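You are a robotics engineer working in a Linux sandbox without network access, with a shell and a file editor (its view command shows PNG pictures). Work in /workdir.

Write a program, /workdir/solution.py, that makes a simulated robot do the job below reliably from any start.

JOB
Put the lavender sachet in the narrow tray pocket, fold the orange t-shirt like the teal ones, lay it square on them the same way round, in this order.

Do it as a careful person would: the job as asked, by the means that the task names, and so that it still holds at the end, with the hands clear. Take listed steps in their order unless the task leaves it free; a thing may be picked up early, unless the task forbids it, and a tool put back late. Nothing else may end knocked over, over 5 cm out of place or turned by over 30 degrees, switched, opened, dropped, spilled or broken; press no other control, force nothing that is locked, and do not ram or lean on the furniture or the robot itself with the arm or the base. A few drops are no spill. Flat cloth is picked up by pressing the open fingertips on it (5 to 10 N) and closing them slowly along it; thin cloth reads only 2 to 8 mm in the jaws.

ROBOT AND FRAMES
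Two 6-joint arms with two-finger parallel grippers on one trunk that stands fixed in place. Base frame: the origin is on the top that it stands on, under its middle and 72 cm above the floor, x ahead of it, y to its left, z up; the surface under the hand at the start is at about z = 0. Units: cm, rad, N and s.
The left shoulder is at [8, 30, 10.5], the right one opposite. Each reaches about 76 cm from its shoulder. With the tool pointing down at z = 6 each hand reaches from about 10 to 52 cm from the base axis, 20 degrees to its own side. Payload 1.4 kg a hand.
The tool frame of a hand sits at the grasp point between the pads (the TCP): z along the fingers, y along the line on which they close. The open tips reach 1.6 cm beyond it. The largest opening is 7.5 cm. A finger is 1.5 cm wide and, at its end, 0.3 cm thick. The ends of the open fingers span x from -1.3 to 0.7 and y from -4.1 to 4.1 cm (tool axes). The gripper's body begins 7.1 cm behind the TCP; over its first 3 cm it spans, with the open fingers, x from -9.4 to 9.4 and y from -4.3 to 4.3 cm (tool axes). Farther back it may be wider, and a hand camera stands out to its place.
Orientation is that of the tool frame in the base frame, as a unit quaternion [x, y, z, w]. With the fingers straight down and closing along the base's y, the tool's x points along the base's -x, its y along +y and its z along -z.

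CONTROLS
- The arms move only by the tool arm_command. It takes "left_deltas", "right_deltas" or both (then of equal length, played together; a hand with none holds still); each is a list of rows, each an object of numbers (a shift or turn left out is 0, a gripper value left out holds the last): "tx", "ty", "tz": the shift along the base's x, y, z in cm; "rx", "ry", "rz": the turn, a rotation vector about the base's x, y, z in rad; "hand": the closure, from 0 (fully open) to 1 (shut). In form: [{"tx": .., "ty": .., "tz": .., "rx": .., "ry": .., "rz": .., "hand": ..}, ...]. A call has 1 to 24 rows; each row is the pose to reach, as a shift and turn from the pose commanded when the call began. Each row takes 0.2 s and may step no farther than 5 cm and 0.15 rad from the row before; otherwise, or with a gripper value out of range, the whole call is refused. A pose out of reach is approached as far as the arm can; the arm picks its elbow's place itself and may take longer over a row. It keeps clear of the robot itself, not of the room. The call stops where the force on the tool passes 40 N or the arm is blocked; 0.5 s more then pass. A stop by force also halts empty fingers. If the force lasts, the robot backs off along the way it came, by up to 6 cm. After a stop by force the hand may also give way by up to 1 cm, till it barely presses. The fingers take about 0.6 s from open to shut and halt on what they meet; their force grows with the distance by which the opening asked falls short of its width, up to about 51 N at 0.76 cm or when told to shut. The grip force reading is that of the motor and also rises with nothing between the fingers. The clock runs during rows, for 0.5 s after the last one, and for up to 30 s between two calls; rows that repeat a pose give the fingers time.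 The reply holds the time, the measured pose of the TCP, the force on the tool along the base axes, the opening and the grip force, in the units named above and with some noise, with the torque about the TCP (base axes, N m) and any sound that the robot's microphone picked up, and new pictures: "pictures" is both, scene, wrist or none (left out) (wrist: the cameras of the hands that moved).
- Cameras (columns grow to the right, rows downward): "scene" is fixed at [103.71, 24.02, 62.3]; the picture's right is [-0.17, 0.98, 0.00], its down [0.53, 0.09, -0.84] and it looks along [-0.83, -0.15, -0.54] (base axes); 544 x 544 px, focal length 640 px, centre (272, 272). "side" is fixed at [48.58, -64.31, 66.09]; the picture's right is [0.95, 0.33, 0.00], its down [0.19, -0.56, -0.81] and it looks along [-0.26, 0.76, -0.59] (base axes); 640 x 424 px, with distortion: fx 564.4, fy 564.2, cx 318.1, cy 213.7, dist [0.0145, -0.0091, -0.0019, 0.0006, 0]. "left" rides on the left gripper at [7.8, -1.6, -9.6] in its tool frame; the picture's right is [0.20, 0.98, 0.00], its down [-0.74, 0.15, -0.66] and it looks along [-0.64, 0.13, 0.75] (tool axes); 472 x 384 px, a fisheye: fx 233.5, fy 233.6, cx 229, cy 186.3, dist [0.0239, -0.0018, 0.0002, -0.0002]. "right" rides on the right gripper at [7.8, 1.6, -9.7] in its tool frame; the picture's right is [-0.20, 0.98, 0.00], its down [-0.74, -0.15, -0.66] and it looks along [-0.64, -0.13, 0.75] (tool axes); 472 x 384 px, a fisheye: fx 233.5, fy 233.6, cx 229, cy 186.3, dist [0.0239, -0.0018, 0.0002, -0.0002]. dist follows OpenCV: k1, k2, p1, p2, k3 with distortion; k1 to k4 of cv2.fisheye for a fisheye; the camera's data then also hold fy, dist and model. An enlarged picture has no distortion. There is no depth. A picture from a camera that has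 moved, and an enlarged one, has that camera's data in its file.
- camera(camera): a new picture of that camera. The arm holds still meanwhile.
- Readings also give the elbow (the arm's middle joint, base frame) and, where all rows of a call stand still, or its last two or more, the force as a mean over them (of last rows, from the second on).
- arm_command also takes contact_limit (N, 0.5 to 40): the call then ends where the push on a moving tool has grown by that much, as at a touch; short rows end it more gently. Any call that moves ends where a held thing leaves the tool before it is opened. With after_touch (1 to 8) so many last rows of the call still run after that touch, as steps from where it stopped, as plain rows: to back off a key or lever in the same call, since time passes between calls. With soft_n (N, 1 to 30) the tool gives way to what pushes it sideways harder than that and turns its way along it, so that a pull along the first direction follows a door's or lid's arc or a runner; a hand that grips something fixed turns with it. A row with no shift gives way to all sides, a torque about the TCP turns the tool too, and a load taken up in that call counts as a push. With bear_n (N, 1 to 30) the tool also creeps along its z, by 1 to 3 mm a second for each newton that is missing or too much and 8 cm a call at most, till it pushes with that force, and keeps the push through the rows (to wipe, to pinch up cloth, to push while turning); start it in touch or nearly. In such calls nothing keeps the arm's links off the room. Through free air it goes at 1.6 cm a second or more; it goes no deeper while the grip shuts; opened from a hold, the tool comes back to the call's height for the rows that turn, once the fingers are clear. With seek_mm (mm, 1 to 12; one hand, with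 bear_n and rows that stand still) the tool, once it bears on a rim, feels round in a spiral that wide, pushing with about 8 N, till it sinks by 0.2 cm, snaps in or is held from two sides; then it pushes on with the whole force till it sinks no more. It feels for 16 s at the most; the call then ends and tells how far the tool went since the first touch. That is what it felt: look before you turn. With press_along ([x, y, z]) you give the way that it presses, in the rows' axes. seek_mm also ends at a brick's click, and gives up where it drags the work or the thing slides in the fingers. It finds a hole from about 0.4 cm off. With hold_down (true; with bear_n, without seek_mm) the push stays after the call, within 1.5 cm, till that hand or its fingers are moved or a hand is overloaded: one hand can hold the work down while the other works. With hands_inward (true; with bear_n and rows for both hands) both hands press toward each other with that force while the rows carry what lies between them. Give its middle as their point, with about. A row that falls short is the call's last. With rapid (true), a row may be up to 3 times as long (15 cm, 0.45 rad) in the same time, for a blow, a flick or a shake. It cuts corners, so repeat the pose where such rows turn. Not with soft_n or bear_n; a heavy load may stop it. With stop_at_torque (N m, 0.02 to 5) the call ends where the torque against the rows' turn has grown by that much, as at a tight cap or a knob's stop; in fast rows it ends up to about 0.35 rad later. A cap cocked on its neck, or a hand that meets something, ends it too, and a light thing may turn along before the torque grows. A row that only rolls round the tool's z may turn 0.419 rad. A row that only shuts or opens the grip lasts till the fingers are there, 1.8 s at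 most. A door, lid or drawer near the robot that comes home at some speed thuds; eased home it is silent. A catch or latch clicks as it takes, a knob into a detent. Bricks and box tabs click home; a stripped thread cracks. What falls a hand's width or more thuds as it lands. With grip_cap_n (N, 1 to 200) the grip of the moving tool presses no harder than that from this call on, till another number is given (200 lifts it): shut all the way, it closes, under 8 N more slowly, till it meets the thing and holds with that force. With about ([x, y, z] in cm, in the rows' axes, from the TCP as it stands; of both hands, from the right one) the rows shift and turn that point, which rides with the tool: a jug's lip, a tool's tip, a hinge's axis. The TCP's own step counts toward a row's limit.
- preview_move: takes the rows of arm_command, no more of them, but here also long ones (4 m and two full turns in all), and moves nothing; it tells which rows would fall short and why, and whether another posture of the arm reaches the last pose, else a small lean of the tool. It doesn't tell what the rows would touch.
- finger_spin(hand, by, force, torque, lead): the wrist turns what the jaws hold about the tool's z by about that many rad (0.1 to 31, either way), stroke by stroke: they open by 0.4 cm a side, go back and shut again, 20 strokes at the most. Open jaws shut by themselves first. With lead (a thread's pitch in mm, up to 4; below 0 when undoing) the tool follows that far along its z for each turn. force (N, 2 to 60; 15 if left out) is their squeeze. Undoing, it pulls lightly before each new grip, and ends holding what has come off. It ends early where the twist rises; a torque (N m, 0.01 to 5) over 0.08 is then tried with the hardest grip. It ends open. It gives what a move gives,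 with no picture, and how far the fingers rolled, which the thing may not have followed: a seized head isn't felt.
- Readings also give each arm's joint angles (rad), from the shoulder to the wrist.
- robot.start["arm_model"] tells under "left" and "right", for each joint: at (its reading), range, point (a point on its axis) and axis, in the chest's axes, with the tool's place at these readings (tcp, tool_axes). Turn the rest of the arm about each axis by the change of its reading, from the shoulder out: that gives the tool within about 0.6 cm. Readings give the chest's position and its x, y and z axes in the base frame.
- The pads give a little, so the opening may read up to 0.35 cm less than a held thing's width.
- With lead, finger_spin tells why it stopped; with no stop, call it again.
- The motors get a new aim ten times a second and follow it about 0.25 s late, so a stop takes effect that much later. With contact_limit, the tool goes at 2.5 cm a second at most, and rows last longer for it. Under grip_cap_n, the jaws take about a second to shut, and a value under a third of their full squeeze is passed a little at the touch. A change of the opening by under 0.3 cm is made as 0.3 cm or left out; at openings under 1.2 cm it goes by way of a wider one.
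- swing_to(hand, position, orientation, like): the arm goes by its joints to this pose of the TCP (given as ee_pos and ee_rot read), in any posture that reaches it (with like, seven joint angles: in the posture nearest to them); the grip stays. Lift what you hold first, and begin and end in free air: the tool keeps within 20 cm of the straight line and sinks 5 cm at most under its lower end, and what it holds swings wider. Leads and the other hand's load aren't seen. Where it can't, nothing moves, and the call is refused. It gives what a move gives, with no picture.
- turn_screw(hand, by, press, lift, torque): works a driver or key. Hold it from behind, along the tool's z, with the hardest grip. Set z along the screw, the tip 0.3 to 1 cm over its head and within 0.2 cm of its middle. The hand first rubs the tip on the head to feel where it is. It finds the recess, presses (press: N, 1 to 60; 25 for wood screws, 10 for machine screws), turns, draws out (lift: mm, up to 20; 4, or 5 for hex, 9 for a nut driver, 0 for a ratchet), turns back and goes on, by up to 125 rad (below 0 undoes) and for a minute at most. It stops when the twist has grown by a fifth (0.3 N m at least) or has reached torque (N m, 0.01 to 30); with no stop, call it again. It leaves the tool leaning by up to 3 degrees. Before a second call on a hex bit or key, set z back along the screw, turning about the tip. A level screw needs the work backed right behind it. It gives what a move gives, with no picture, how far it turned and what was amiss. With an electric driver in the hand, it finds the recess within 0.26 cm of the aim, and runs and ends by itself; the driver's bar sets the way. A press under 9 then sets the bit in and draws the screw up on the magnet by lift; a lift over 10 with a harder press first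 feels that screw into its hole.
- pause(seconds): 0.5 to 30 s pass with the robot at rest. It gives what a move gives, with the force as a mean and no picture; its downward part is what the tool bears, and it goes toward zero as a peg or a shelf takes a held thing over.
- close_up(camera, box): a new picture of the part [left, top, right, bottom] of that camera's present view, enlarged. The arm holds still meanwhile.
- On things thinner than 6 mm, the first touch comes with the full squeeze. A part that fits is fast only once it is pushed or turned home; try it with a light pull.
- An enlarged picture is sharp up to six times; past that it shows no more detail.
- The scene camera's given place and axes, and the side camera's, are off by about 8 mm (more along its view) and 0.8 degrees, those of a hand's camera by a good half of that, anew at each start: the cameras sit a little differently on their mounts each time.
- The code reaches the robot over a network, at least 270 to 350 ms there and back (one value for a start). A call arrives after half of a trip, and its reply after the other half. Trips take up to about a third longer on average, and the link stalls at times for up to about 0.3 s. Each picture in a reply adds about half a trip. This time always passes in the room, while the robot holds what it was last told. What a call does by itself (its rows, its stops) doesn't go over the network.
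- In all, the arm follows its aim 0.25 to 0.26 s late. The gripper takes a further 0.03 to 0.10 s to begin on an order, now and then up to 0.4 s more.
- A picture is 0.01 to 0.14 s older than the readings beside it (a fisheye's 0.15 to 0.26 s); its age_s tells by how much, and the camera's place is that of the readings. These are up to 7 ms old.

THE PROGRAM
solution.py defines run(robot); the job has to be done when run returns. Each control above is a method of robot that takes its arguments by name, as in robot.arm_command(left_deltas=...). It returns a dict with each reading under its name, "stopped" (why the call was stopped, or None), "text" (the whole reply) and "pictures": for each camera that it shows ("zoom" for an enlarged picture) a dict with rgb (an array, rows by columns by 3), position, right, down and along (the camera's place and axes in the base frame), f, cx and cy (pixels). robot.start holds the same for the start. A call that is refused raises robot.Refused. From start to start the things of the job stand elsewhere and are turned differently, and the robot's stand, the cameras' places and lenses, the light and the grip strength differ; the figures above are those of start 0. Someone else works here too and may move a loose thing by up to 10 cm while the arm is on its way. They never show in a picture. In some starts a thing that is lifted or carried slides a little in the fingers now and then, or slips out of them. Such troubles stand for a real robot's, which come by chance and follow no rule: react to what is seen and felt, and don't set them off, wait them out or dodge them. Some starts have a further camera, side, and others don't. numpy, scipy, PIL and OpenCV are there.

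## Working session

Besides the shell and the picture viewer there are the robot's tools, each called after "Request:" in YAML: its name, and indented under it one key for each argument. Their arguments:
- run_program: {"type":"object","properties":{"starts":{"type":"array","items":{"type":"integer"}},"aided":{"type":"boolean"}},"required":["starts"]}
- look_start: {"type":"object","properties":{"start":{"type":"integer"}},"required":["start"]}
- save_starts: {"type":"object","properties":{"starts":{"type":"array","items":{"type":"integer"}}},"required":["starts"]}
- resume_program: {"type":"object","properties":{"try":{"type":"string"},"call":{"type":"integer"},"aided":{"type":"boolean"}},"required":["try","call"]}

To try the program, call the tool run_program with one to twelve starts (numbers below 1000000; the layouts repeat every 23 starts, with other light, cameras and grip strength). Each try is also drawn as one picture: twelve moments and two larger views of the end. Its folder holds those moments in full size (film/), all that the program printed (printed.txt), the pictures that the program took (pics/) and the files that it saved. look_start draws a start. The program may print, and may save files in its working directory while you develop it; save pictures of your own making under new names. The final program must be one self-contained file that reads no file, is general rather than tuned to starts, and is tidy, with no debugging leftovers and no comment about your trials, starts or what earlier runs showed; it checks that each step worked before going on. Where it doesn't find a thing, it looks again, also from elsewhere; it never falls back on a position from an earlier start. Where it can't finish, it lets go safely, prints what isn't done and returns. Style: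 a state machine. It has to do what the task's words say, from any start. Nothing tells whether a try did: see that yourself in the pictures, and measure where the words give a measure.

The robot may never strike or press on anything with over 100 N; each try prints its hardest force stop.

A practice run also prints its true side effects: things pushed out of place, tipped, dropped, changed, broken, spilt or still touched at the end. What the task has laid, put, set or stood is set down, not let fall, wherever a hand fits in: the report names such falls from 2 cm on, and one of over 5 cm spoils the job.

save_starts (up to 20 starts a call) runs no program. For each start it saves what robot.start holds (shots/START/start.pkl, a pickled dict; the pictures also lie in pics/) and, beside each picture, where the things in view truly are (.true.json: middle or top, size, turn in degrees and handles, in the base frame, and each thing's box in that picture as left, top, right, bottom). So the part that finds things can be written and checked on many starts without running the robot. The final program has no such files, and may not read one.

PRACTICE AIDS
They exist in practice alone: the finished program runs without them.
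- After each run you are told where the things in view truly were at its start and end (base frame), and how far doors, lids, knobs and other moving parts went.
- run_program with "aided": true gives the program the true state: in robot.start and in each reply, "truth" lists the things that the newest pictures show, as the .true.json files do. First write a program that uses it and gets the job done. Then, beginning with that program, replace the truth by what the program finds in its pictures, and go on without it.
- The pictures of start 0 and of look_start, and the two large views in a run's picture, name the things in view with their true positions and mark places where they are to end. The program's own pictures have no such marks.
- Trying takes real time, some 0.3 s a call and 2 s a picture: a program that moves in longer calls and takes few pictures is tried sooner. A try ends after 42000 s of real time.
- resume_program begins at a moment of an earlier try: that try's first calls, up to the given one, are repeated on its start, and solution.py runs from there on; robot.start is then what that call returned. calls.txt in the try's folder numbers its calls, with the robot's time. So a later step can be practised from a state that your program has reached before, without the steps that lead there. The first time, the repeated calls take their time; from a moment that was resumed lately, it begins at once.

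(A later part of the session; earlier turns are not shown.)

```bash
cd /workdir && cat src/c_see.py && cat hg.py && cat dev/v039.py dev/trace.py && cat build.sh
```

```text
# ---------------------------------------------------------------- vision

SCALE = 5
CORNER = np.array([0.0, -60.0])
GRID = CORNER + np.moveaxis(np.mgrid[:76 * SCALE, :124 * SCALE], 0, -1) / SCALE


def project(picture, points):
    """Pixels of base-frame points."""
    d = (points - picture['position']).astype(np.float32)
    x, y, z = (d @ np.float32(picture[axis]) for axis in ('right', 'down', 'along'))
    if picture.get('model') == 'fisheye':
        r, k = np.hypot(x, y), picture['dist']
        t = np.arctan2(r, z)
        scale = t * (1 + k[0] * t ** 2 + k[1] * t ** 4) / np.maximum(r, 1e-6)
    else:
        scale = 1 / np.maximum(z, 1e-3)
    return np.stack([picture['cx'] + picture['f'] * scale * x, picture['cy'] + picture['f'] * scale * y], -1).astype(np.float32)


def disc(radius):
    return cv2.getStructuringElement(cv2.MORPH_ELLIPSE, (2 * radius + 1,) * 2)


def opened(mask, radius):
    return cv2.morphologyEx(mask.astype(np.uint8), cv2.MORPH_OPEN, disc(radius)) > 0


def closed(mask, radius):
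    return cv2.morphologyEx(mask.astype(np.uint8), cv2.MORPH_CLOSE, disc(radius)) > 0


def grown(mask, radius):
    return cv2.dilate(mask.astype(np.uint8), disc(radius)) > 0


def largest(mask):
    count, labels, sizes, _ = cv2.connectedComponentsWithStats(mask.astype(np.uint8))
    return labels == 1 + sizes[1:, cv2.CC_STAT_AREA].argmax() if count > 1 else np.zeros(mask.shape, bool)


def area(mask):
    return mask.sum() / SCALE ** 2


def cells(mask, z):
    """The base-frame points of a mask's cells at height z; None for no mask."""
    return None if mask is None else np.insert(GRID[mask], 2, z, 1)


def sample(values, frame, s, t):
    """Values of the grid at places in a frame."""
    indices = (frame.point(s[..., None], t[..., None]) - CORNER) * SCALE
    return cv2.remap(np.float32(values), np.float32(indices[..., ::-1]), None, cv2.INTER_LINEAR)


def mount_error(picture, p, R, opening):
    """How far a hand's camera sits from its reading, in tool axes, judged by the fingertips. None if they don't show."""
    depth, across = np.mgrid[-30:31, -20:21] * 0.05
    width, weight = 0.14 + 0.27 * np.maximum(depth, 0), 1 / (0.6 + abs(depth))
    finger = weight * ((depth > 0) & (abs(across) < width - 0.05))
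    around = weight * ((depth > -0.45) & (abs(across) < width + 0.4) & ((depth < -0.05) | (abs(across) > width + 0.05)))
    wedge = np.float32(around / around.sum() - finger / finger.sum())
    brightness = np.log(np.float32(picture['rgb'][..., 0]) + 25)
    camera = R.T @ (picture['position'] - p)
    z, y = np.mgrid[3.6:-4:-0.05, -3:3:0.05]
    normal, offset, inner = 0.02 * np.eye(3), np.zeros(3), np.s_[:-35, 22:-22]
    for side in (-1, 1):
        tip = np.array([0.3, side * (opening / 2 + 0.2), 0.0])
        plane = tip + np.stack([0 * z, y, z], -1)
        patch = cv2.remap(brightness, project(picture, p + plane @ R.T), None, cv2.INTER_LINEAR)
        score = cv2.filter2D(patch, -1, wedge)[inner]
        best = np.unravel_index(score.argmax(), score.shape)
        if score[best] < 0.25:
            return None
        ray = unit(plane[inner][best] - camera)
        across_ray = np.eye(3) - np.outer(ray, ray)
        normal, offset = normal + across_ray, offset + across_ray @ (tip - camera)
    error = np.linalg.solve(normal, offset)
    return error if norm(error) < 2.5 else None


class View:
    """A picture redrawn from above on the level plane at height z. A hand's view is truest under its fingertips."""

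    def __init__(self, picture, z, fingertips=None):
        self.camera, self.z = picture['position'], z
        pixels = project(picture, np.dstack([GRID, np.full(GRID.shape[:2], z)]))
        self.seen = ((pixels > 1) & (pixels < np.array(picture['rgb'].shape[1::-1]) - 2)).all(-1)
        self.distance = np.full(GRID.shape[:2], 15.0)
        if fingertips is not None:
            self.distance = norm(GRID - fingertips[:2])
            self.seen &= self.distance < 30
        if picture.get('model') == 'fisheye':
            self.seen &= norm(pixels - [picture['cx'], picture['cy']]) < 1.05 * picture['f']
        smooth = cv2.GaussianBlur(np.float32(picture['rgb']) / 255, (0, 0), 0.7)
        self.rgb = cv2.remap(smooth, pixels, None, cv2.INTER_LINEAR)
        self.light, self.red, self.yellow = np.moveaxis(cv2.cvtColor(self.rgb, cv2.COLOR_RGB2Lab), -1, 0)
        self.warm = self.seen & (self.yellow > 6) & (self.light > 20) & (self.red > -10)

    def glare(self, where):
        """The share of a part of the view that is too bright for the camera."""
        part = self.warm & where
        return np.mean(self.rgb[part, 0] > 0.99) if part.any() else 0.0

    def patch(self, colour, least_area):
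        """The largest patch in which `colour` is positive, or None."""
        mask = largest(closed(opened(self.seen & (colour > 0), 1), 5))
        return ndimage.binary_fill_holes(mask) if area(mask) > least_area else None

    def sachet(self):
        """Frame along the lavender sachet, or None."""
        wood = np.median(self.yellow[self.warm]) if self.warm.any() else 20.0
        purple = np.minimum(self.red - 5, 0.5 * self.red - self.yellow - 12)
        core = self.patch(purple, 5)
        if core is None:
            return None
        cool = np.minimum(0.3 * (wood - 20), 3) + 0.3 * self.red - self.yellow
        lit = grown(core, 12) & (self.light > 0.5 * np.median(self.light[core]))
        mask = self.patch(np.where(lit, np.minimum(cool, self.red - 2), -1), 12)
        if mask is None or area(mask) > 60:
            return None
        centre, (a, b), degrees = cv2.minAreaRect(np.float32(GRID[opened(mask, 2)]))
        return Frame(centre, heading(math.radians(degrees + 90 * (a < b))))

    def pile(self):
        """Frame at the middle of the teal pile's far edge, pointing away from the robot, or None."""
        mask = self.patch(-self.red - 0.2 * self.yellow - 7, 80)
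        if mask is None:
            return None
        points = GRID[mask]
        cut = grown(~self.seen, 2)[mask]
        frame = Frame(points.mean(0), [1, 0])
        for _ in range(3):
            s, t = frame.s(points), frame.t(points)
            far = np.median([s[abs(t - lane) < 0.3].max(initial=-99) for lane in np.arange(-4, 4.1, 0.5)])
            rows = [(row - far, abs(s - row) < 0.25) for row in far - np.arange(3.5, 20.0, 0.5)]
            middles = [(row, (t[on].max() + t[on].min()) / 2) for row, on in rows
                       if on.any() and not cut[on].any() and np.ptp(t[on]) > 14]
            if len(middles) < 8:
                return None
            slope, offset = np.polyfit(*np.transpose(middles), 1)
            frame = Frame(frame.point(far, offset), frame.along + slope * frame.across)
        return frame

    def pocket(self, guess):
        """Frame across the tray's pocket, fitted to its two long walls, or None. Their tops are lighter than their insides."""
        s, t = np.mgrid[-6:6.01:0.1, -9:9.01:0.4]
        light = np.where(self.seen, np.log(self.light + 8), np.nan)
        width, best, found = 58, 0.1, None
        shifts = s[width // 2 + 2:-width // 2 - 2, 0]
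        for swerve in np.arange(-0.15, 0.151, 0.01):
            frame = Frame(guess.origin, guess.along + swerve * guess.across)
            patch = sample(light, frame, s, t)
            rise = np.nan_to_num(np.clip(patch[4:] - patch[:-4], -0.15, 0.15)).mean(1)
            near, far = -rise[:-width], rise[width:]
            score = np.minimum(near + far, 3 * np.minimum(near, far) + 0.05) * (abs(shifts) < 2.2)
            if score.max() > best:
                best, found = score.max(), Frame(frame.point(shifts[score.argmax()]), frame.along)
        return found

    def table_edge(self, y):
        """The x at which the table top ends around this y, or else the farthest x in sight."""
        strip = abs(GRID[0, :, 1] - y) < 14
        light, seen = np.log(self.light[:, strip] + 5), self.seen[:, strip]
        for row in range(47 * SCALE, len(GRID) - SCALE):
            columns = seen[row + SCALE]
            if columns.sum() < 3 * SCALE:
                break
            before, after = np.median(light[row - 6:row, columns], 0), light[row + 1:row + SCALE, columns].max(0)
            if np.median(before - after) > 0.1:
                break
        return GRID[row, 0, 0]

    def shirt(self, table):
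        """Mask of the orange shirt, or None if it can't be told from the wood. `table` masks the open table."""
        if area(self.warm & table) < 60:
            return None
        bright = np.percentile(self.light[self.warm & table], 70)
        clipped = np.clip(2 * self.glare(table) - 0.7, 0, 1)
        tone = cv2.GaussianBlur((1 - 0.8 * clipped) * self.red + (0.15 + 0.65 * clipped) * self.yellow, (0, 0), 0.8)
        values = tone[self.warm & table & (self.light > 0.65 * bright)]
        wood, orange = np.percentile(values, [8, 98])
        for _ in range(6):
            limit = wood + max(0.42 * (orange - wood), 5.5)
            if area(values > limit) < 8:
                return None
            wood, orange = np.median(values[values <= limit]), np.median(values[values > limit])
        limit += 0.22 * clipped * (orange - wood)
        sure = opened(self.warm & (self.light > np.where(table, 0.25, 0.72) * bright) & (tone > limit), 1)
        sure &= largest(grown(sure & table, 6)) | ~table
        # Glare gives cloth and wood the same colour; there the cloth's shadow line decides.
        glare = self.rgb[..., 0] > 0.955 * np.percentile(self.rgb[..., 0][self.warm], 99.8)
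        doubtful = grown(sure, 2) | (self.warm & grown(glare, 2) & grown(sure, 18))
        markers = np.where(sure, 2, np.where(doubtful, 0, 1)).astype(np.int32)
        cv2.watershed((self.rgb * 255).astype(np.uint8), markers)
        return ndimage.binary_fill_holes(largest(opened(closed(markers == 2, 2), 2)))


class Outline:
    """The shirt's outline, pieced together from the views taken since it was last touched."""

    def __init__(self):
        self.cloth, self.seen = np.zeros((2, *GRID.shape[:2]), bool)
        self.distance = np.full(GRID.shape[:2], np.inf)

    def add(self, view, table):
        cloth = view.shirt(table)
        if cloth is None:
            return
        known = cloth | (view.seen & ~grown(table & opened(~view.warm, 2), 2))
        self.seen |= view.seen
        better = known & (view.distance <= self.distance)
        self.cloth[better], self.distance[better] = cloth[better], view.distance[better]

    def rim(self, wanted):
        """The best seen of the outline's points for which `wanted` holds."""
        bare = ~self.cloth & np.isfinite(self.distance)
        rim = largest(opened(self.cloth, 2)) & grown(opened(bare, 2), 2)
        points, distance = GRID[rim], self.distance[rim]
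        keep = wanted(points)
        return points[keep & (distance < distance[keep].min() + 9)] if keep.any() else points[keep]

    def corner(self, outward, near, radius):
        """The point within `radius` of `near` that lies farthest outward, or None."""
        points = self.rim(lambda p: norm(p - near) < radius)
        if len(points) < 10:
            return None
        reach = points @ outward
        return points[reach > reach.max() - 0.25].mean(0)

    def edge(self, near, outward, reach=5.0, half=1.5):
        """Where the line through `near` leaves the cloth in the direction `outward`, or None."""
        frame = Frame(near, outward)
        points = self.rim(lambda p: frame.covers(p, (2 * reach, 2 * half)))
        lane = np.floor(frame.t(points) * 2.5)
        outermost = [frame.s(points[lane == i]).max() for i in np.unique(lane)]
        return frame.point(np.median(outermost)) if len(outermost) >= 2.5 * half else None

    def middle(self):
        return GRID[largest(self.cloth)].mean(0)


class Eyes:
    """Gives views from the newest pictures, with the cameras' places corrected by what has been seen."""

    def __init__(self, arms):
        self.arms, self.mount_errors, self.sightings = arms, {hand: [] for hand in HANDS}, []
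        # Seen from the side or from behind, the arms hide the work, so the other fixed camera may be the better one.
        askew = {name: abs(angle(-self.picture(name)['along'])) + handicap
                 for name, handicap in (('scene', 0.0), ('side', 0.5)) if name in arms.reading['pictures']}
        self.fixed = min(askew, key=askew.get)
        self.fixed_position, self.correction = self.picture(self.fixed)['position'], np.eye(3)
        for hand in HANDS:
            self.note_mount(hand)

    def picture(self, camera, points=None):
        """A camera's picture since the last move; with points, an enlarged one of them, exposed for that part alone."""
        robot, pictures, key = self.arms.robot, self.arms.reading['pictures'], camera if points is None else (camera, 'enlarged')
        if key not in pictures and points is None:
            pictures[key] = robot.camera(camera=camera)['pictures'][camera]
        elif key not in pictures:
            whole = self.picture(camera)
            pixels, size = project(whole, points), np.array(whole['rgb'].shape[1::-1])
            box = *np.clip(pixels.min(0), 0, size - 61), *np.clip(pixels.max(0), 60, size - 1)
            pictures[key] = robot.close_up(camera=camera, box=[int(v) for v in box])['pictures']['zoom']
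        return pictures[key] | {name: np.array(pictures[key][name], float) for name in ('position', 'right', 'down', 'along')}

    def forget(self):
        self.arms.reading['pictures'] = {}

    def note_mount(self, hand):
        error = mount_error(self.picture(hand), *self.arms.pose(hand), self.arms.width(hand)) if self.arms.jaws[hand] > 2 else None
        if error is not None:
            self.mount_errors[hand].append(error)

    def hand(self, hand, z, part=None):
        """The view from a hand, or an enlarged one of the part of the table that `part` masks."""
        if part is None:
            self.note_mount(hand)
        picture, (p, R) = self.picture(hand, cells(part, z)), self.arms.pose(hand)
        picture['position'] += R @ np.median(self.mount_errors[hand] or [np.zeros(3)], 0) - droop(hand, p) * UP
        return View(picture, z, p)

    def scene_turn(self):
        """The small turn of the fixed camera that best explains where the hands found what it showed."""
        seen, found, weights = map(np.array, zip(*self.sightings, *((axis, axis, 0.15) for axis in np.eye(3))))
        misfit = 0.0
        for _ in range(3):
            rotation = Rotation.align_vectors(found, seen, weights / (1 + (misfit / 0.03) ** 2))[0]
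            misfit = norm(rotation.apply(seen) - found)
        return rotation.as_matrix()

    def scene(self, z, part=None):
        """The view from the fixed camera, or an enlarged one of the part of the table that `part` masks."""
        self.correction = self.scene_turn()
        points = None if part is None else self.fixed_position + (cells(part, z) - self.fixed_position) @ self.correction
        picture = self.picture(self.fixed, points)
        return View(picture | {axis: self.correction @ picture[axis] for axis in ('right', 'down', 'along')}, z)

    def calibrate(self, seen, found, z, weight=1.0):
        """Takes a point at height z as the fixed camera last showed it and as a hand's camera found it."""
        seen, found = (at(xy, z) - self.fixed_position for xy in (seen, found))
        if norm(seen - found) < 7.0:
            self.sightings.append((unit(seen @ self.correction), unit(found), weight))
"""hg.py run starts: the hem-part grips: wrist view from above, and the zoom after it"""
exec(open('/workdir/dev/vt2.py').read())
run=sys.argv[1]; ims=[]; C=200
for n in map(int,sys.argv[2:]):
    d=f'runs/{run}_start{n}'; fs=sorted(glob.glob(d+'/pics/*.png'),key=no); nos=[no(f) for f in fs]
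    for h in HANDS:
        for f in fs:
            if f.endswith(h+'.png') and nos.count(no(f))==1 and no(f)>45:
                p,R=tip(pic(f),h)
                if p[0]<30 and 3.5<p[2]<7:
                    v=handview(n,f,.2); o=Outline(); o.add(v,tablemask(n)); c=o.corner(unit(np.array([-1.2,SIDE[h]])),p[:2],14)
                    print(n,h,no(f),'tip',np.round(p,1),'corner',None if c is None else np.round(c,1),'ahead',None if c is None else round(p[0]-c[0],1),'yaw',round(math.degrees(angle(-R[:,0]))),'z',np.round(R[:,2],2))
                    z=[g for g in fs if 'zoom' in g and no(g)>no(f)+2][0]
                    ims+=[draw(v,p[:2],12,pts=[(p,(0,0,255)),(c,(0,255,0))],size=C,text=f'{n} {h}'),draw(View(pic(z),.8),p[:2]-[0,4*SIDE[h]],12,size=C)]; break
grid(ims,8)
LIMIT = 420


# ================= dev trace (not part of the final program)
import json, os, time, traceback
_log = None
def wrap(a): return (a + math.pi) % (2 * math.pi) - math.pi
def log(*a):
    global _log
    if _log is None: _log = open('log.txt', 'w')
    print(*a, file=_log, flush=True)
def start_no(): return int(os.getcwd().split('start')[-1].split('_')[0])
r1 = lambda v: np.round(np.asarray(v, float), 1).tolist()
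class Stop(BaseException): pass
LIMIT = 260
DEV = {'truth': [], 'calls': 0}
def true(name, top=False):
    c = [t for t in DEV['truth'] if name in t['name']]
    return max(c, key=lambda t: t.get('centre', [0, 0, 0])[2]) if c else None

_send = Arms.send
def send(self, rows, options):
    t = time.time(); n = max(map(len, rows.values()))
    g = gap(*(spheres(h, *(tuple(np.array([r[k] for r in rows[h]]) for k in (0, 1)) if h in rows else self.aim[h])) for h in HANDS)).min()
    try: _send(self, rows, options)
    except Trouble as e:
        log('  FAULT', e, '|', self.reading['text'][:300].replace('\n', ' ')); raise
    finally:
        r = self.reading
        if r.get('truth'): DEV['truth'] = r['truth']
        log(f"[{r['time_s']:.1f} real {time.time() - t:.0f}] n{n} gap{g:.1f}", *(f"{h[0]} cmd{r1(rows[h][-1][0])} at{r1(self.pose(h)[0])} Fz{r[h + '_force'][2]} w{self.width(h)}" for h in rows), '/'.join(r.get('pictures') or ()) if options.get('pictures') else '')
    if r['time_s'] > LIMIT: raise Stop
Arms.send = send

class Counted:
    def __init__(self, robot): self._r = robot; self.start = robot.start; self.Refused = robot.Refused
    def _call(self, name, k):
        DEV['calls'] += 1; r = getattr(self._r, name)(**k)
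        if r.get('truth'): DEV['truth'] = r['truth']
        if r.get('pictures'):
            log('  PIC', DEV['calls'], DEV.get('tag') or DEV.get('state'), k.get('camera', '-'), *r['pictures'])
            if name == 'close_up' and k['camera'] not in HANDS and true('orange'): log('TRUTH', DEV.get('tag') or DEV.get('state'), DEV['job'].arms.reading['time_s'], DEV['calls'], json.dumps(true('orange')))
        return r
    def arm_command(self, **k): return self._call('arm_command', k)
    def close_up(self, **k): return self._call('close_up', k)
    def pause(self, **k): return self._call('pause', k)
    def camera(self, **k): return self._call('camera', k)

def film(job, tag, points, camera='side'):
    pics = job.arms.robot.start['pictures']; camera = camera if camera in pics else 'scene'
    p = dict(pics[camera]); p['position'] = np.array(p['position']); u = project(p, np.array(points, float)); size = np.array(p['rgb'].shape[1::-1])
    DEV['tag'] = tag; job.arms.robot.close_up(camera=camera, box=[int(v) for v in (*np.clip(u.min(0), 0, size - 61), *np.clip(u.max(0), 60, size - 1))]); DEV['tag'] = None

_close = Handling.look_closely
def look_closely(self, hand, grip, z=0.2, farther=0.0):
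    seen = grip.point; o = _close(self, hand, grip, z, farther); s = true('orange'); R = self.arms.aim[hand][1]; err = ''
    if grip.corner and s:
        oc = np.array(s['own_corners'])[:, :2]; i = norm(oc - grip.point).argmin(); err = f'corner{i} scene_err {r1(seen - oc[i])} wrist_err {r1(grip.point - oc[i])}'
    log('  GRIP', hand, r1(grip.point), 'moved', r1(grip.point - seen), err, 'yaw', round(math.degrees(angle(-R[:, 0]))), 'z', np.round(R[:, 2], 2).tolist()); return o
Handling.look_closely = look_closely

_pile = Job.set_pile
def set_pile(self, pile):
    _pile(self, pile); t = true('teal'); po = true('pocket')
    if t and po:
        f = Frame(t['centre'][:2], heading(math.radians(t['yaw'] - 90))); c = pile.point(-PILE[0] / 2)
        log('  PILE err s', r1(f.s(c)), 't', r1(f.t(c)), 'yaw', r1(math.degrees(wrap(angle(pile.along) - angle(f.along)))), 'pocket', r1(f.s(self.pocket.origin) - f.s(np.array(po['top'][:2]))))
Job.set_pile = set_pile

_measure = Job.measure
def measure(self, outline):
    c = _measure(self, outline); s = true('orange')
    log('  MEASURE hem', r1(self.shirt.origin), 'dir', r1(math.degrees(angle(self.shirt.along))), 'flat', c, 'area', round(area(outline.cloth)),
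        'neck s,t', s and r1([self.shirt.s(np.array(s['neck'][:2])), self.shirt.t(np.array(s['neck'][:2]))]))
    return c
Job.measure = measure

_half = Job.half_width
def half_width(self, outline, hand, stations):
    v = _half(self, outline, hand, stations); log('  half_width', hand, stations, v and r1(v)); return v
Job.half_width = half_width

_extents = Job.extents
def extents(frame, points):
    v = _extents(frame, points); log('  extents', r1(v)); return v
Job.extents = staticmethod(extents)

_collar = Job.collar_points
def collar_points(self, outline, frame):
    v = _collar(self, outline, frame); log('  collar', [r1([frame.s(p), frame.t(p)]) for p in v.values()]); return v
Job.collar_points = collar_points

_pocket = Job.find_pocket
def find_pocket(self):
    _pocket(self); po = true('pocket')
    if po:
        f = Frame(po['top'][:2], heading(math.radians(po['yaw'] - 90))); log('  POCKET err s', r1(f.s(self.pocket.origin)), 'yaw', r1(math.degrees(wrap(angle(self.pocket.along) - angle(f.along)))))
Job.find_pocket = find_pocket

_hem = Job.hem_offset
def hem_offset(self, outline, frame):
    t = _hem(self, outline, frame); s = true('orange'); err = ''
    if s:
        c = np.array(s['corners'])[:, :2]; c = c[np.argsort(frame.s(c))[:2]]; err = f'true {r1(np.sort(frame.t(c)))}'
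    log('  HEM', r1([0, t]), 'width', r1(self.hem_width), err); return t
Job.hem_offset = hem_offset

_table = Job.find_table
def find_table(self):
    _table(self); log('  EDGE', r1(self.table_edge))
Job.find_table = find_table

_sh = Job.shoulders
def shoulders(self, outline, collar):
    v = _sh(self, outline, collar); log('  SHOULDERS', [r1([self.shirt.s(p), self.shirt.t(p)]) for p in v.values()]); return v
Job.shoulders = shoulders

_cal = Eyes.calibrate
def calibrate(self, seen, found, z, weight=1.0):
    s = true('orange'); err = ''
    if s and z < 1:
        oc = np.array(s['own_corners'] + [s['neck']])[:, :2]; i = norm(oc - found).argmin(); err = f'corner{i} wrist_err {r1(found - oc[i])}'
    log('  CAL', r1(seen), 'moved', r1(found - seen), 'w', weight, err); _cal(self, seen, found, z, weight)
Eyes.calibrate = calibrate

def att(R):
    return f"yaw{round(math.degrees(angle(-R[:, 0])))} z{np.round(R[:, 2], 2).tolist()} y{np.round(R[:, 1], 2).tolist()}"

_pinch = Handling.pinch
def pinch(self, grips, **k):
    try: return _pinch(self, grips, **k)
    finally:
        if k: log('  BLIND', *(f"{h[0]} st{r1([self.shirt.s(g.point), self.shirt.t(g.point)])} off{r1(norm(np.atleast_1d(g.offset)))} rock{g.rock:.2f} {att(self.arms.aim[h][1])}" for h, g in grips.items()))
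Handling.pinch = pinch

def traced(name):
    f = getattr(Job, name)
    def g(self):
        DEV['state'] = name; log('STATE', name, 'frame', self.shirt and r1([*self.shirt.origin, math.degrees(angle(self.shirt.along))]))
        try: return f(self)
        except Trouble as e: log('TROUBLE', name, e); DEV['touched'] = True; raise
        except Exception: log('CRASH', traceback.format_exc()); raise
    g.__name__ = name; setattr(Job, name, g)

def verdict():
    s, t, sa, po = true('orange'), true('teal'), true('sachet'), true('pocket')
    if not (s and t): return
    f = Frame(t['centre'][:2], heading(math.radians(t['yaw'] - 90))); q = np.array(s['corners'] + s['own_corners'] + [s['neck']])
    log('END', json.dumps(DEV['truth'])); t0 = DEV['teal0']
    log('TEAL moved', r1(np.array(t['centre']) - t0['centre']), t['yaw'] - t0['yaw'])
    log('VERDICT s', r1(f.s(q[:4, :2])), 't', r1(f.t(q[:4, :2])), 'top', s['top_z'], 'neck', r1([f.s(q[8, :2]), f.t(q[8, :2]), q[8, 2]]), 'own', [r1([f.s(p[:2]), f.t(p[:2]), p[2]]) for p in q[4:8]])

def variants(job, n): pass

def run(robot):
    DEV['truth'] = robot.start.get('truth', []); DEV['teal0'] = true('teal')
    try:
        job = DEV['job'] = Job(Counted(robot)); variants(job, start_no()); log('CAMERA', job.eyes.fixed)
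        for name in ('survey', 'stow_sachet', 'check_sachet', 'take_first_sleeve', 'spread_by_sleeves', 'spread_by_hem', 'check_flat', 'sight_shirt', 'fold_sides', 'fold_in_half', 'check_fold', 'stack', 'smooth', 'check_stack'):
            if name in vars(Job) and getattr(Job, name).__qualname__.startswith('Job') or name in DEV.get('retrace', ()): traced(name)
        job.run()
    except Stop: log('STOP'); print('time limit')
    except Exception as e: log('CRASH', traceback.format_exc()); print('crash', str(e)[:80])
    verdict()
#!/bin/bash
# build.sh [extra dev files]: no arguments = the final program
cd /workdir && cat src/a_kin.py src/b_arms.py src/c_see.py src/d_job.py "$@" > solution.py
```

```bash
cd /workdir && cat dev/vt2.py && OMP_NUM_THREADS=1 python hg.py 041 1012 1013 1014 1015 1016 1017 1018 1019 1020 1021 1022 1023
```

```text
"""helpers for offline vision tests (src version)"""
import sys,glob,json,re,time,pickle,os
for f in ('a_kin','b_arms','c_see'): exec(open(f'/workdir/src/{f}.py').read())
EDGE={0:62,1:62,2:62,3:62,4:62,5:67,6:62,7:62,8:62,9:60,10:67,11:62,12:62,13:59,14:62,15:54.5,16:67,17:62,18:59,19:62,20:62,21:62,22:62}
ORDER=[6,7,9,11,13,14,16,17,18,19,21,22]
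def things(n): return json.load(open(f'/workdir/shots/{n%23}/pics/000_scene.true.json'))['things']
def thing(n,name): return max((t for t in things(n) if name in t['name']),key=lambda t:t.get('centre',[0,0,0])[2])
def tablemask(n):
    t=thing(n,'laundry tray'); f=Frame(t['centre'][:2],heading(math.radians(t['yaw']-90)))
    return (GRID[...,0]>9)&(GRID[...,0]<EDGE[n%23]-1.5)&(f.t(GRID)<-13)&(f.t(GRID)>-80)
def pic(f):
    c=json.load(open(f[:-4]+'.json')); c['rgb']=cv2.imread(f)[:,:,::-1].copy()
    for k in('position','right','down','along'): c[k]=np.array(c[k])
    return c
def tip(c,h):
    s=SIDE[h]; C=np.array([[.2*s,.98,0],[-.74,.15*s,-.66],[-.64,.13*s,.75]]); R=np.array([c['right'],c['down'],c['along']]).T@C
    U,_,V=np.linalg.svd(R); R=U@V
    return c['position']+R@[-7.8,1.6*s,11.25],R
_m={}
def handview(n,f,z):
    h='left' if 'left' in os.path.basename(f) else 'right'; c=pic(f); p,R=tip(c,h); d=os.path.dirname(f)
    if (d,h) not in _m:
        c0=pic(f'{d}/000_{h}.png'); e=mount_error(c0,*tip(c0,h),7.5); _m[d,h]=np.zeros(3) if e is None else e
    c['position']=c['position']+R@_m[d,h]; return View(c,z,p)
def draw(v,centre,reach,mask=None,pts=(),text='',size=None,polys=()):
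    im=(np.clip(v.rgb,0,1)*255).astype(np.uint8)[:,:,::-1].copy(); im[~v.seen]//=3
    px=lambda p:tuple(int(round(x)) for x in ((np.asarray(p)[:2]-CORNER)*SCALE)[::-1])
    if mask is not None: cv2.drawContours(im,cv2.findContours(mask.astype(np.uint8),cv2.RETR_LIST,cv2.CHAIN_APPROX_NONE)[0],-1,(255,0,0),1)
    for P,col in polys: cv2.polylines(im,[np.array([px(p) for p in P])],True,col,1)
    for p,col in pts:
        if p is not None: cv2.circle(im,px(p),2,col,-1)
    r=int(reach*SCALE); c=px(centre); im=cv2.copyMakeBorder(im,300,300,300,300,0)[c[1]+300-r:c[1]+300+r,c[0]+300-r:c[0]+300+r][::-1,::-1].copy()
    if size: im=cv2.resize(im,(size,size),interpolation=cv2.INTER_AREA if size<2*r else cv2.INTER_LINEAR)
    cv2.putText(im,text,(2,11),0,.4,(0,0,0),3); cv2.putText(im,text,(2,11),0,.4,(255,255,255),1); return im
def rect(f,size): return [f.point(a*size[0]/2,b*size[1]/2) for a,b in((1,1),(1,-1),(-1,-1),(-1,1))]
def grid(ims,cols,out='/tmp/a.png'):
    ims=list(ims)+[ims[0]*0]*(-len(ims)%cols); cv2.imwrite(out,np.vstack([np.hstack(ims[i:i+cols]) for i in range(0,len(ims),cols)]))
def truths(d): return {l.split()[1]:json.loads(l[l.index('{'):]) for l in open(d+'/log.txt') if l.startswith('TRUTH')}
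no=lambda f:int(os.path.basename(f)[:3])
def stages(d):
    """(state tag, truth, scene file, zoom file) for each zoom of a traced run"""
    T=[(l.split()[1],json.loads(l[l.index('{'):])) for l in open(d+'/log.txt') if l.startswith('TRUTH')]
    zs=sorted(glob.glob(d+'/pics/*_zoom.png'))
    if len(zs)<len(T): return [(tag,t,None,None) for tag,t in T]
    return [(tag,t,f"{d}/pics/{no(z)-1:03d}_scene.png",z) for (tag,t),z in zip(T,zs)]
def pictures(d):
    """(state, camera, file) for each picture the program asked for, from the log"""
    L=open(d+'/log.txt').read().splitlines(); st=None; out=[]
    files={c:[f for f in sorted(glob.glob(d+f'/pics/*_{c}.png')) if no(f)>0] for c in('left','right','scene')}
    for l in L:
        if l.startswith('STATE'): st=l.split()[1]
        m=re.search(r' (scene|left|right|right/left|left/right)$',l) if l.startswith('[') else None
        if m:
            for c in m[1].split('/'):
                if files[c]: out.append((st,c,files[c].pop(0)))
    return out
def shots(d):
    """(call, tag, camera, is_zoom, file, truth or None) for each picture of a run traced with PIC lines"""
    L=open(d+'/log.txt').read().splitlines(); files={}; out=[]
    for i,l in enumerate(L):
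        if l.startswith('  PIC'):
            _,call,tag,cam,*names=l.split()
            for nm in names:
                fs=files.setdefault(nm,[f for f in sorted(glob.glob(d+f'/pics/*_{nm}.png')) if no(f)>0])
                t=json.loads(L[i+1][L[i+1].index('{'):]) if i+1<len(L) and L[i+1].startswith('TRUTH') else None
                if fs: out.append((int(call),tag,cam if nm=='zoom' else nm,nm=='zoom',fs.pop(0),t))
    return out
def stages(d): return [(tag,t,None,f) for _,tag,cam,z,f,t in shots(d) if t]
DROOP=3.3e-4
def stages(d):
    S=[(tag,t,None,f) for _,tag,cam,z,f,t in shots(d) if t]
    return S or [(l.split()[1],json.loads(l[l.index('{'):]),None,None) for l in open(d+'/log.txt') if l.startswith('TRUTH')]
1012 left 56 tip [21.1 10.3  5.3] corner [14.3 10.9] ahead 6.8 yaw 1 z [ 0.01 -0.   -1.  ]
1012 right 74 tip [ 21.8 -19.7   5.2] corner [ 14.6 -19.3] ahead 7.2 yaw 1 z [ 0.01  0.   -1.  ]
1013 left 56 tip [19.8 16.2  5.1] corner [14.7 14.7] ahead 5.1 yaw 3 z [ 0.01 -0.   -1.  ]
1013 right 72 tip [ 21.5 -13.5   5. ] corner [ 14.3 -12.9] ahead 7.2 yaw 3 z [ 0.01  0.   -1.  ]
1014 left 56 tip [22.8  3.2  5.1] corner [17.8  0.9] ahead 5.1 yaw 0 z [ 0.01 -0.01 -1.  ]
1014 right 74 tip [ 22.4 -26.6   5. ] corner [ 16.6 -26.2] ahead 5.8 yaw -7 z [ 0.01 -0.01 -1.  ]
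1015 left 55 tip [22.  11.3  5.2] corner [15.3 10.5] ahead 6.7 yaw 0 z [ 0.01 -0.   -1.  ]
1015 right 73 tip [ 22.4 -18.2   4.8] corner [ 15.2 -17.2] ahead 7.2 yaw 0 z [ 0.01  0.   -1.  ]
1016 left 55 tip [21.9 10.8  5.3] corner [15.2 12. ] ahead 6.7 yaw 0 z [ 0.01 -0.   -1.  ]
1016 right 73 tip [ 21.9 -19.2   4.9] corner [ 15.5 -18.7] ahead 6.5 yaw 0 z [ 0.01  0.   -1.  ]
1017 left 56 tip [22.6  7.3  5.2] corner [14.4  8. ] ahead 8.2 yaw 0 z [ 0.01 -0.   -1.  ]
1017 right 74 tip [ 22.5 -21.    4.8] corner [ 14.5 -20.7] ahead 8.0 yaw 0 z [ 0. -0. -1.]
1018 left 57 tip [21.  11.3  5.3] corner [15.4 10.4] ahead 5.5 yaw 1 z [ 0.02 -0.01 -1.  ]
1018 right 75 tip [ 21.5 -18.9   5.2] corner [ 15.  -18.2] ahead 6.5 yaw 0 z [ 0.01  0.   -1.  ]
1019 left 56 tip [23.7  3.   5.5] corner [15.8  2.8] ahead 7.9 yaw -1 z [ 0.01 -0.01 -1.  ]
1019 right 74 tip [ 22.8 -26.7   5.1] corner [ 16.5 -25.2] ahead 6.4 yaw -2 z [ 0.01 -0.   -1.  ]
1020 left 58 tip [22.1 11.   5.4] corner [15.3 10.4] ahead 6.8 yaw 0 z [ 0.01 -0.   -1.  ]
1020 right 74 tip [ 21.8 -19.5   4.8] corner [ 14.9 -18.7] ahead 6.9 yaw -1 z [ 0.01  0.   -1.  ]
1021 left 56 tip [23.2  1.5  5.4] corner [17.6  1.4] ahead 5.6 yaw 1 z [ 0.01 -0.01 -1.  ]
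1021 right 74 tip [ 23.5 -27.5   5. ] corner [ 16.1 -28.1] ahead 7.4 yaw -6 z [ 0.01 -0.   -1.  ]
1022 left 56 tip [21.9  5.5  5.2] corner [15.5  4.4] ahead 6.4 yaw 0 z [ 0.01 -0.01 -1.  ]
1022 right 74 tip [ 21.4 -24.8   4.9] corner [ 14.7 -23.1] ahead 6.8 yaw -1 z [ 0.01  0.   -1.  ]
1023 left 55 tip [21.7 10.6  5.2] corner [14.5 10.7] ahead 7.3 yaw 1 z [ 0.01 -0.01 -1.  ]
1023 right 72 tip [ 22.1 -20.2   5.1] corner [ 15.6 -19.7] ahead 6.5 yaw 1 z [ 0.01 -0.   -1.  ]
```

View /tmp/a.png

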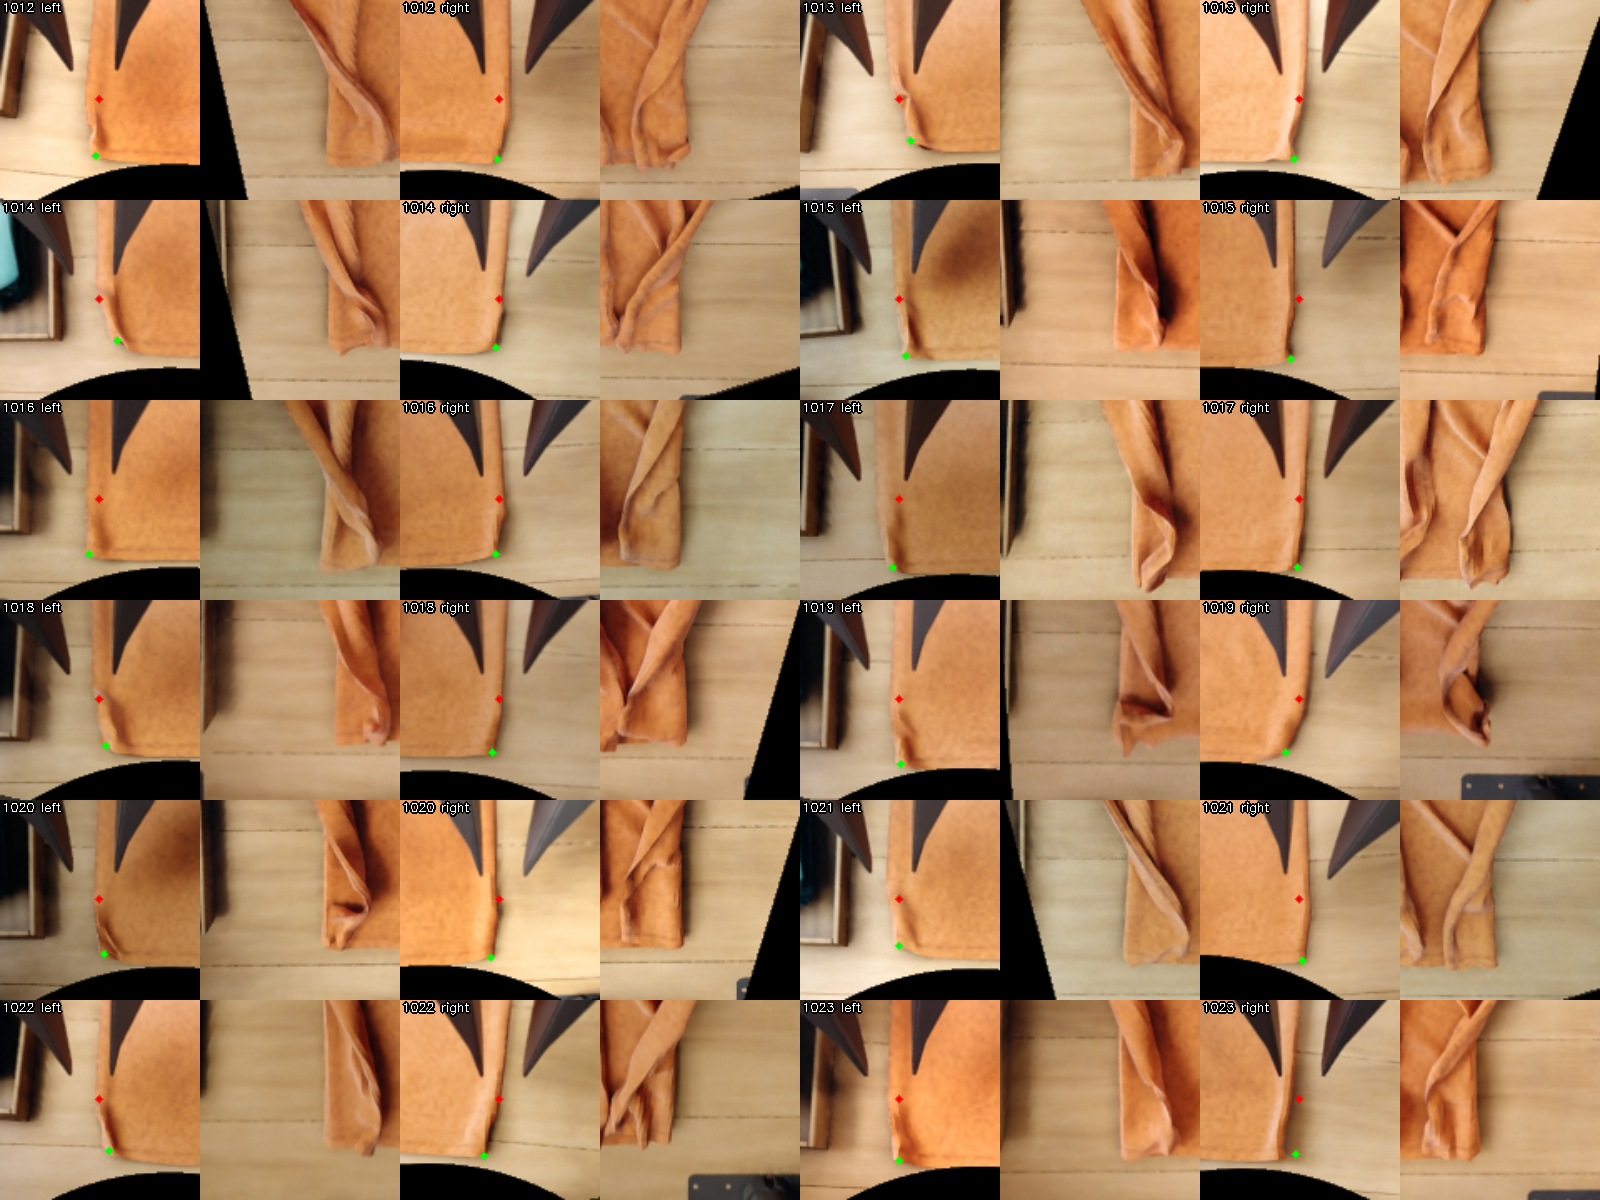

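```bash
cd /workdir; ls runs | tail -60 | tr '\n' ' '
```

```text
037_start437 037_start438 037_start442 037_start444 037_start446 037_start450 037_start452 037_start453 037_start454 037_start455 037_start456 037_start458 038_start452 038_start462 038_start463 038_start464 038_start466 038_start468 038_start470 038_start471 038_start472 038_start474 038_start480 038_start482 039_start1000 039_start1001 039_start1002 039_start1003 039_start1004 039_start1005 039_start1006 039_start1007 039_start1008 039_start1009 039_start1010 039_start1011 040_start483 040_start484 040_start485 040_start486 040_start487 040_start488 040_start489 040_start490 040_start491 040_start492 040_start493 040_start494 041_start1012 041_start1013 041_start1014 041_start1015 041_start1016 041_start1017 041_start1018 041_start1019 041_start1020 041_start1021 041_start1022 041_start1023 
```

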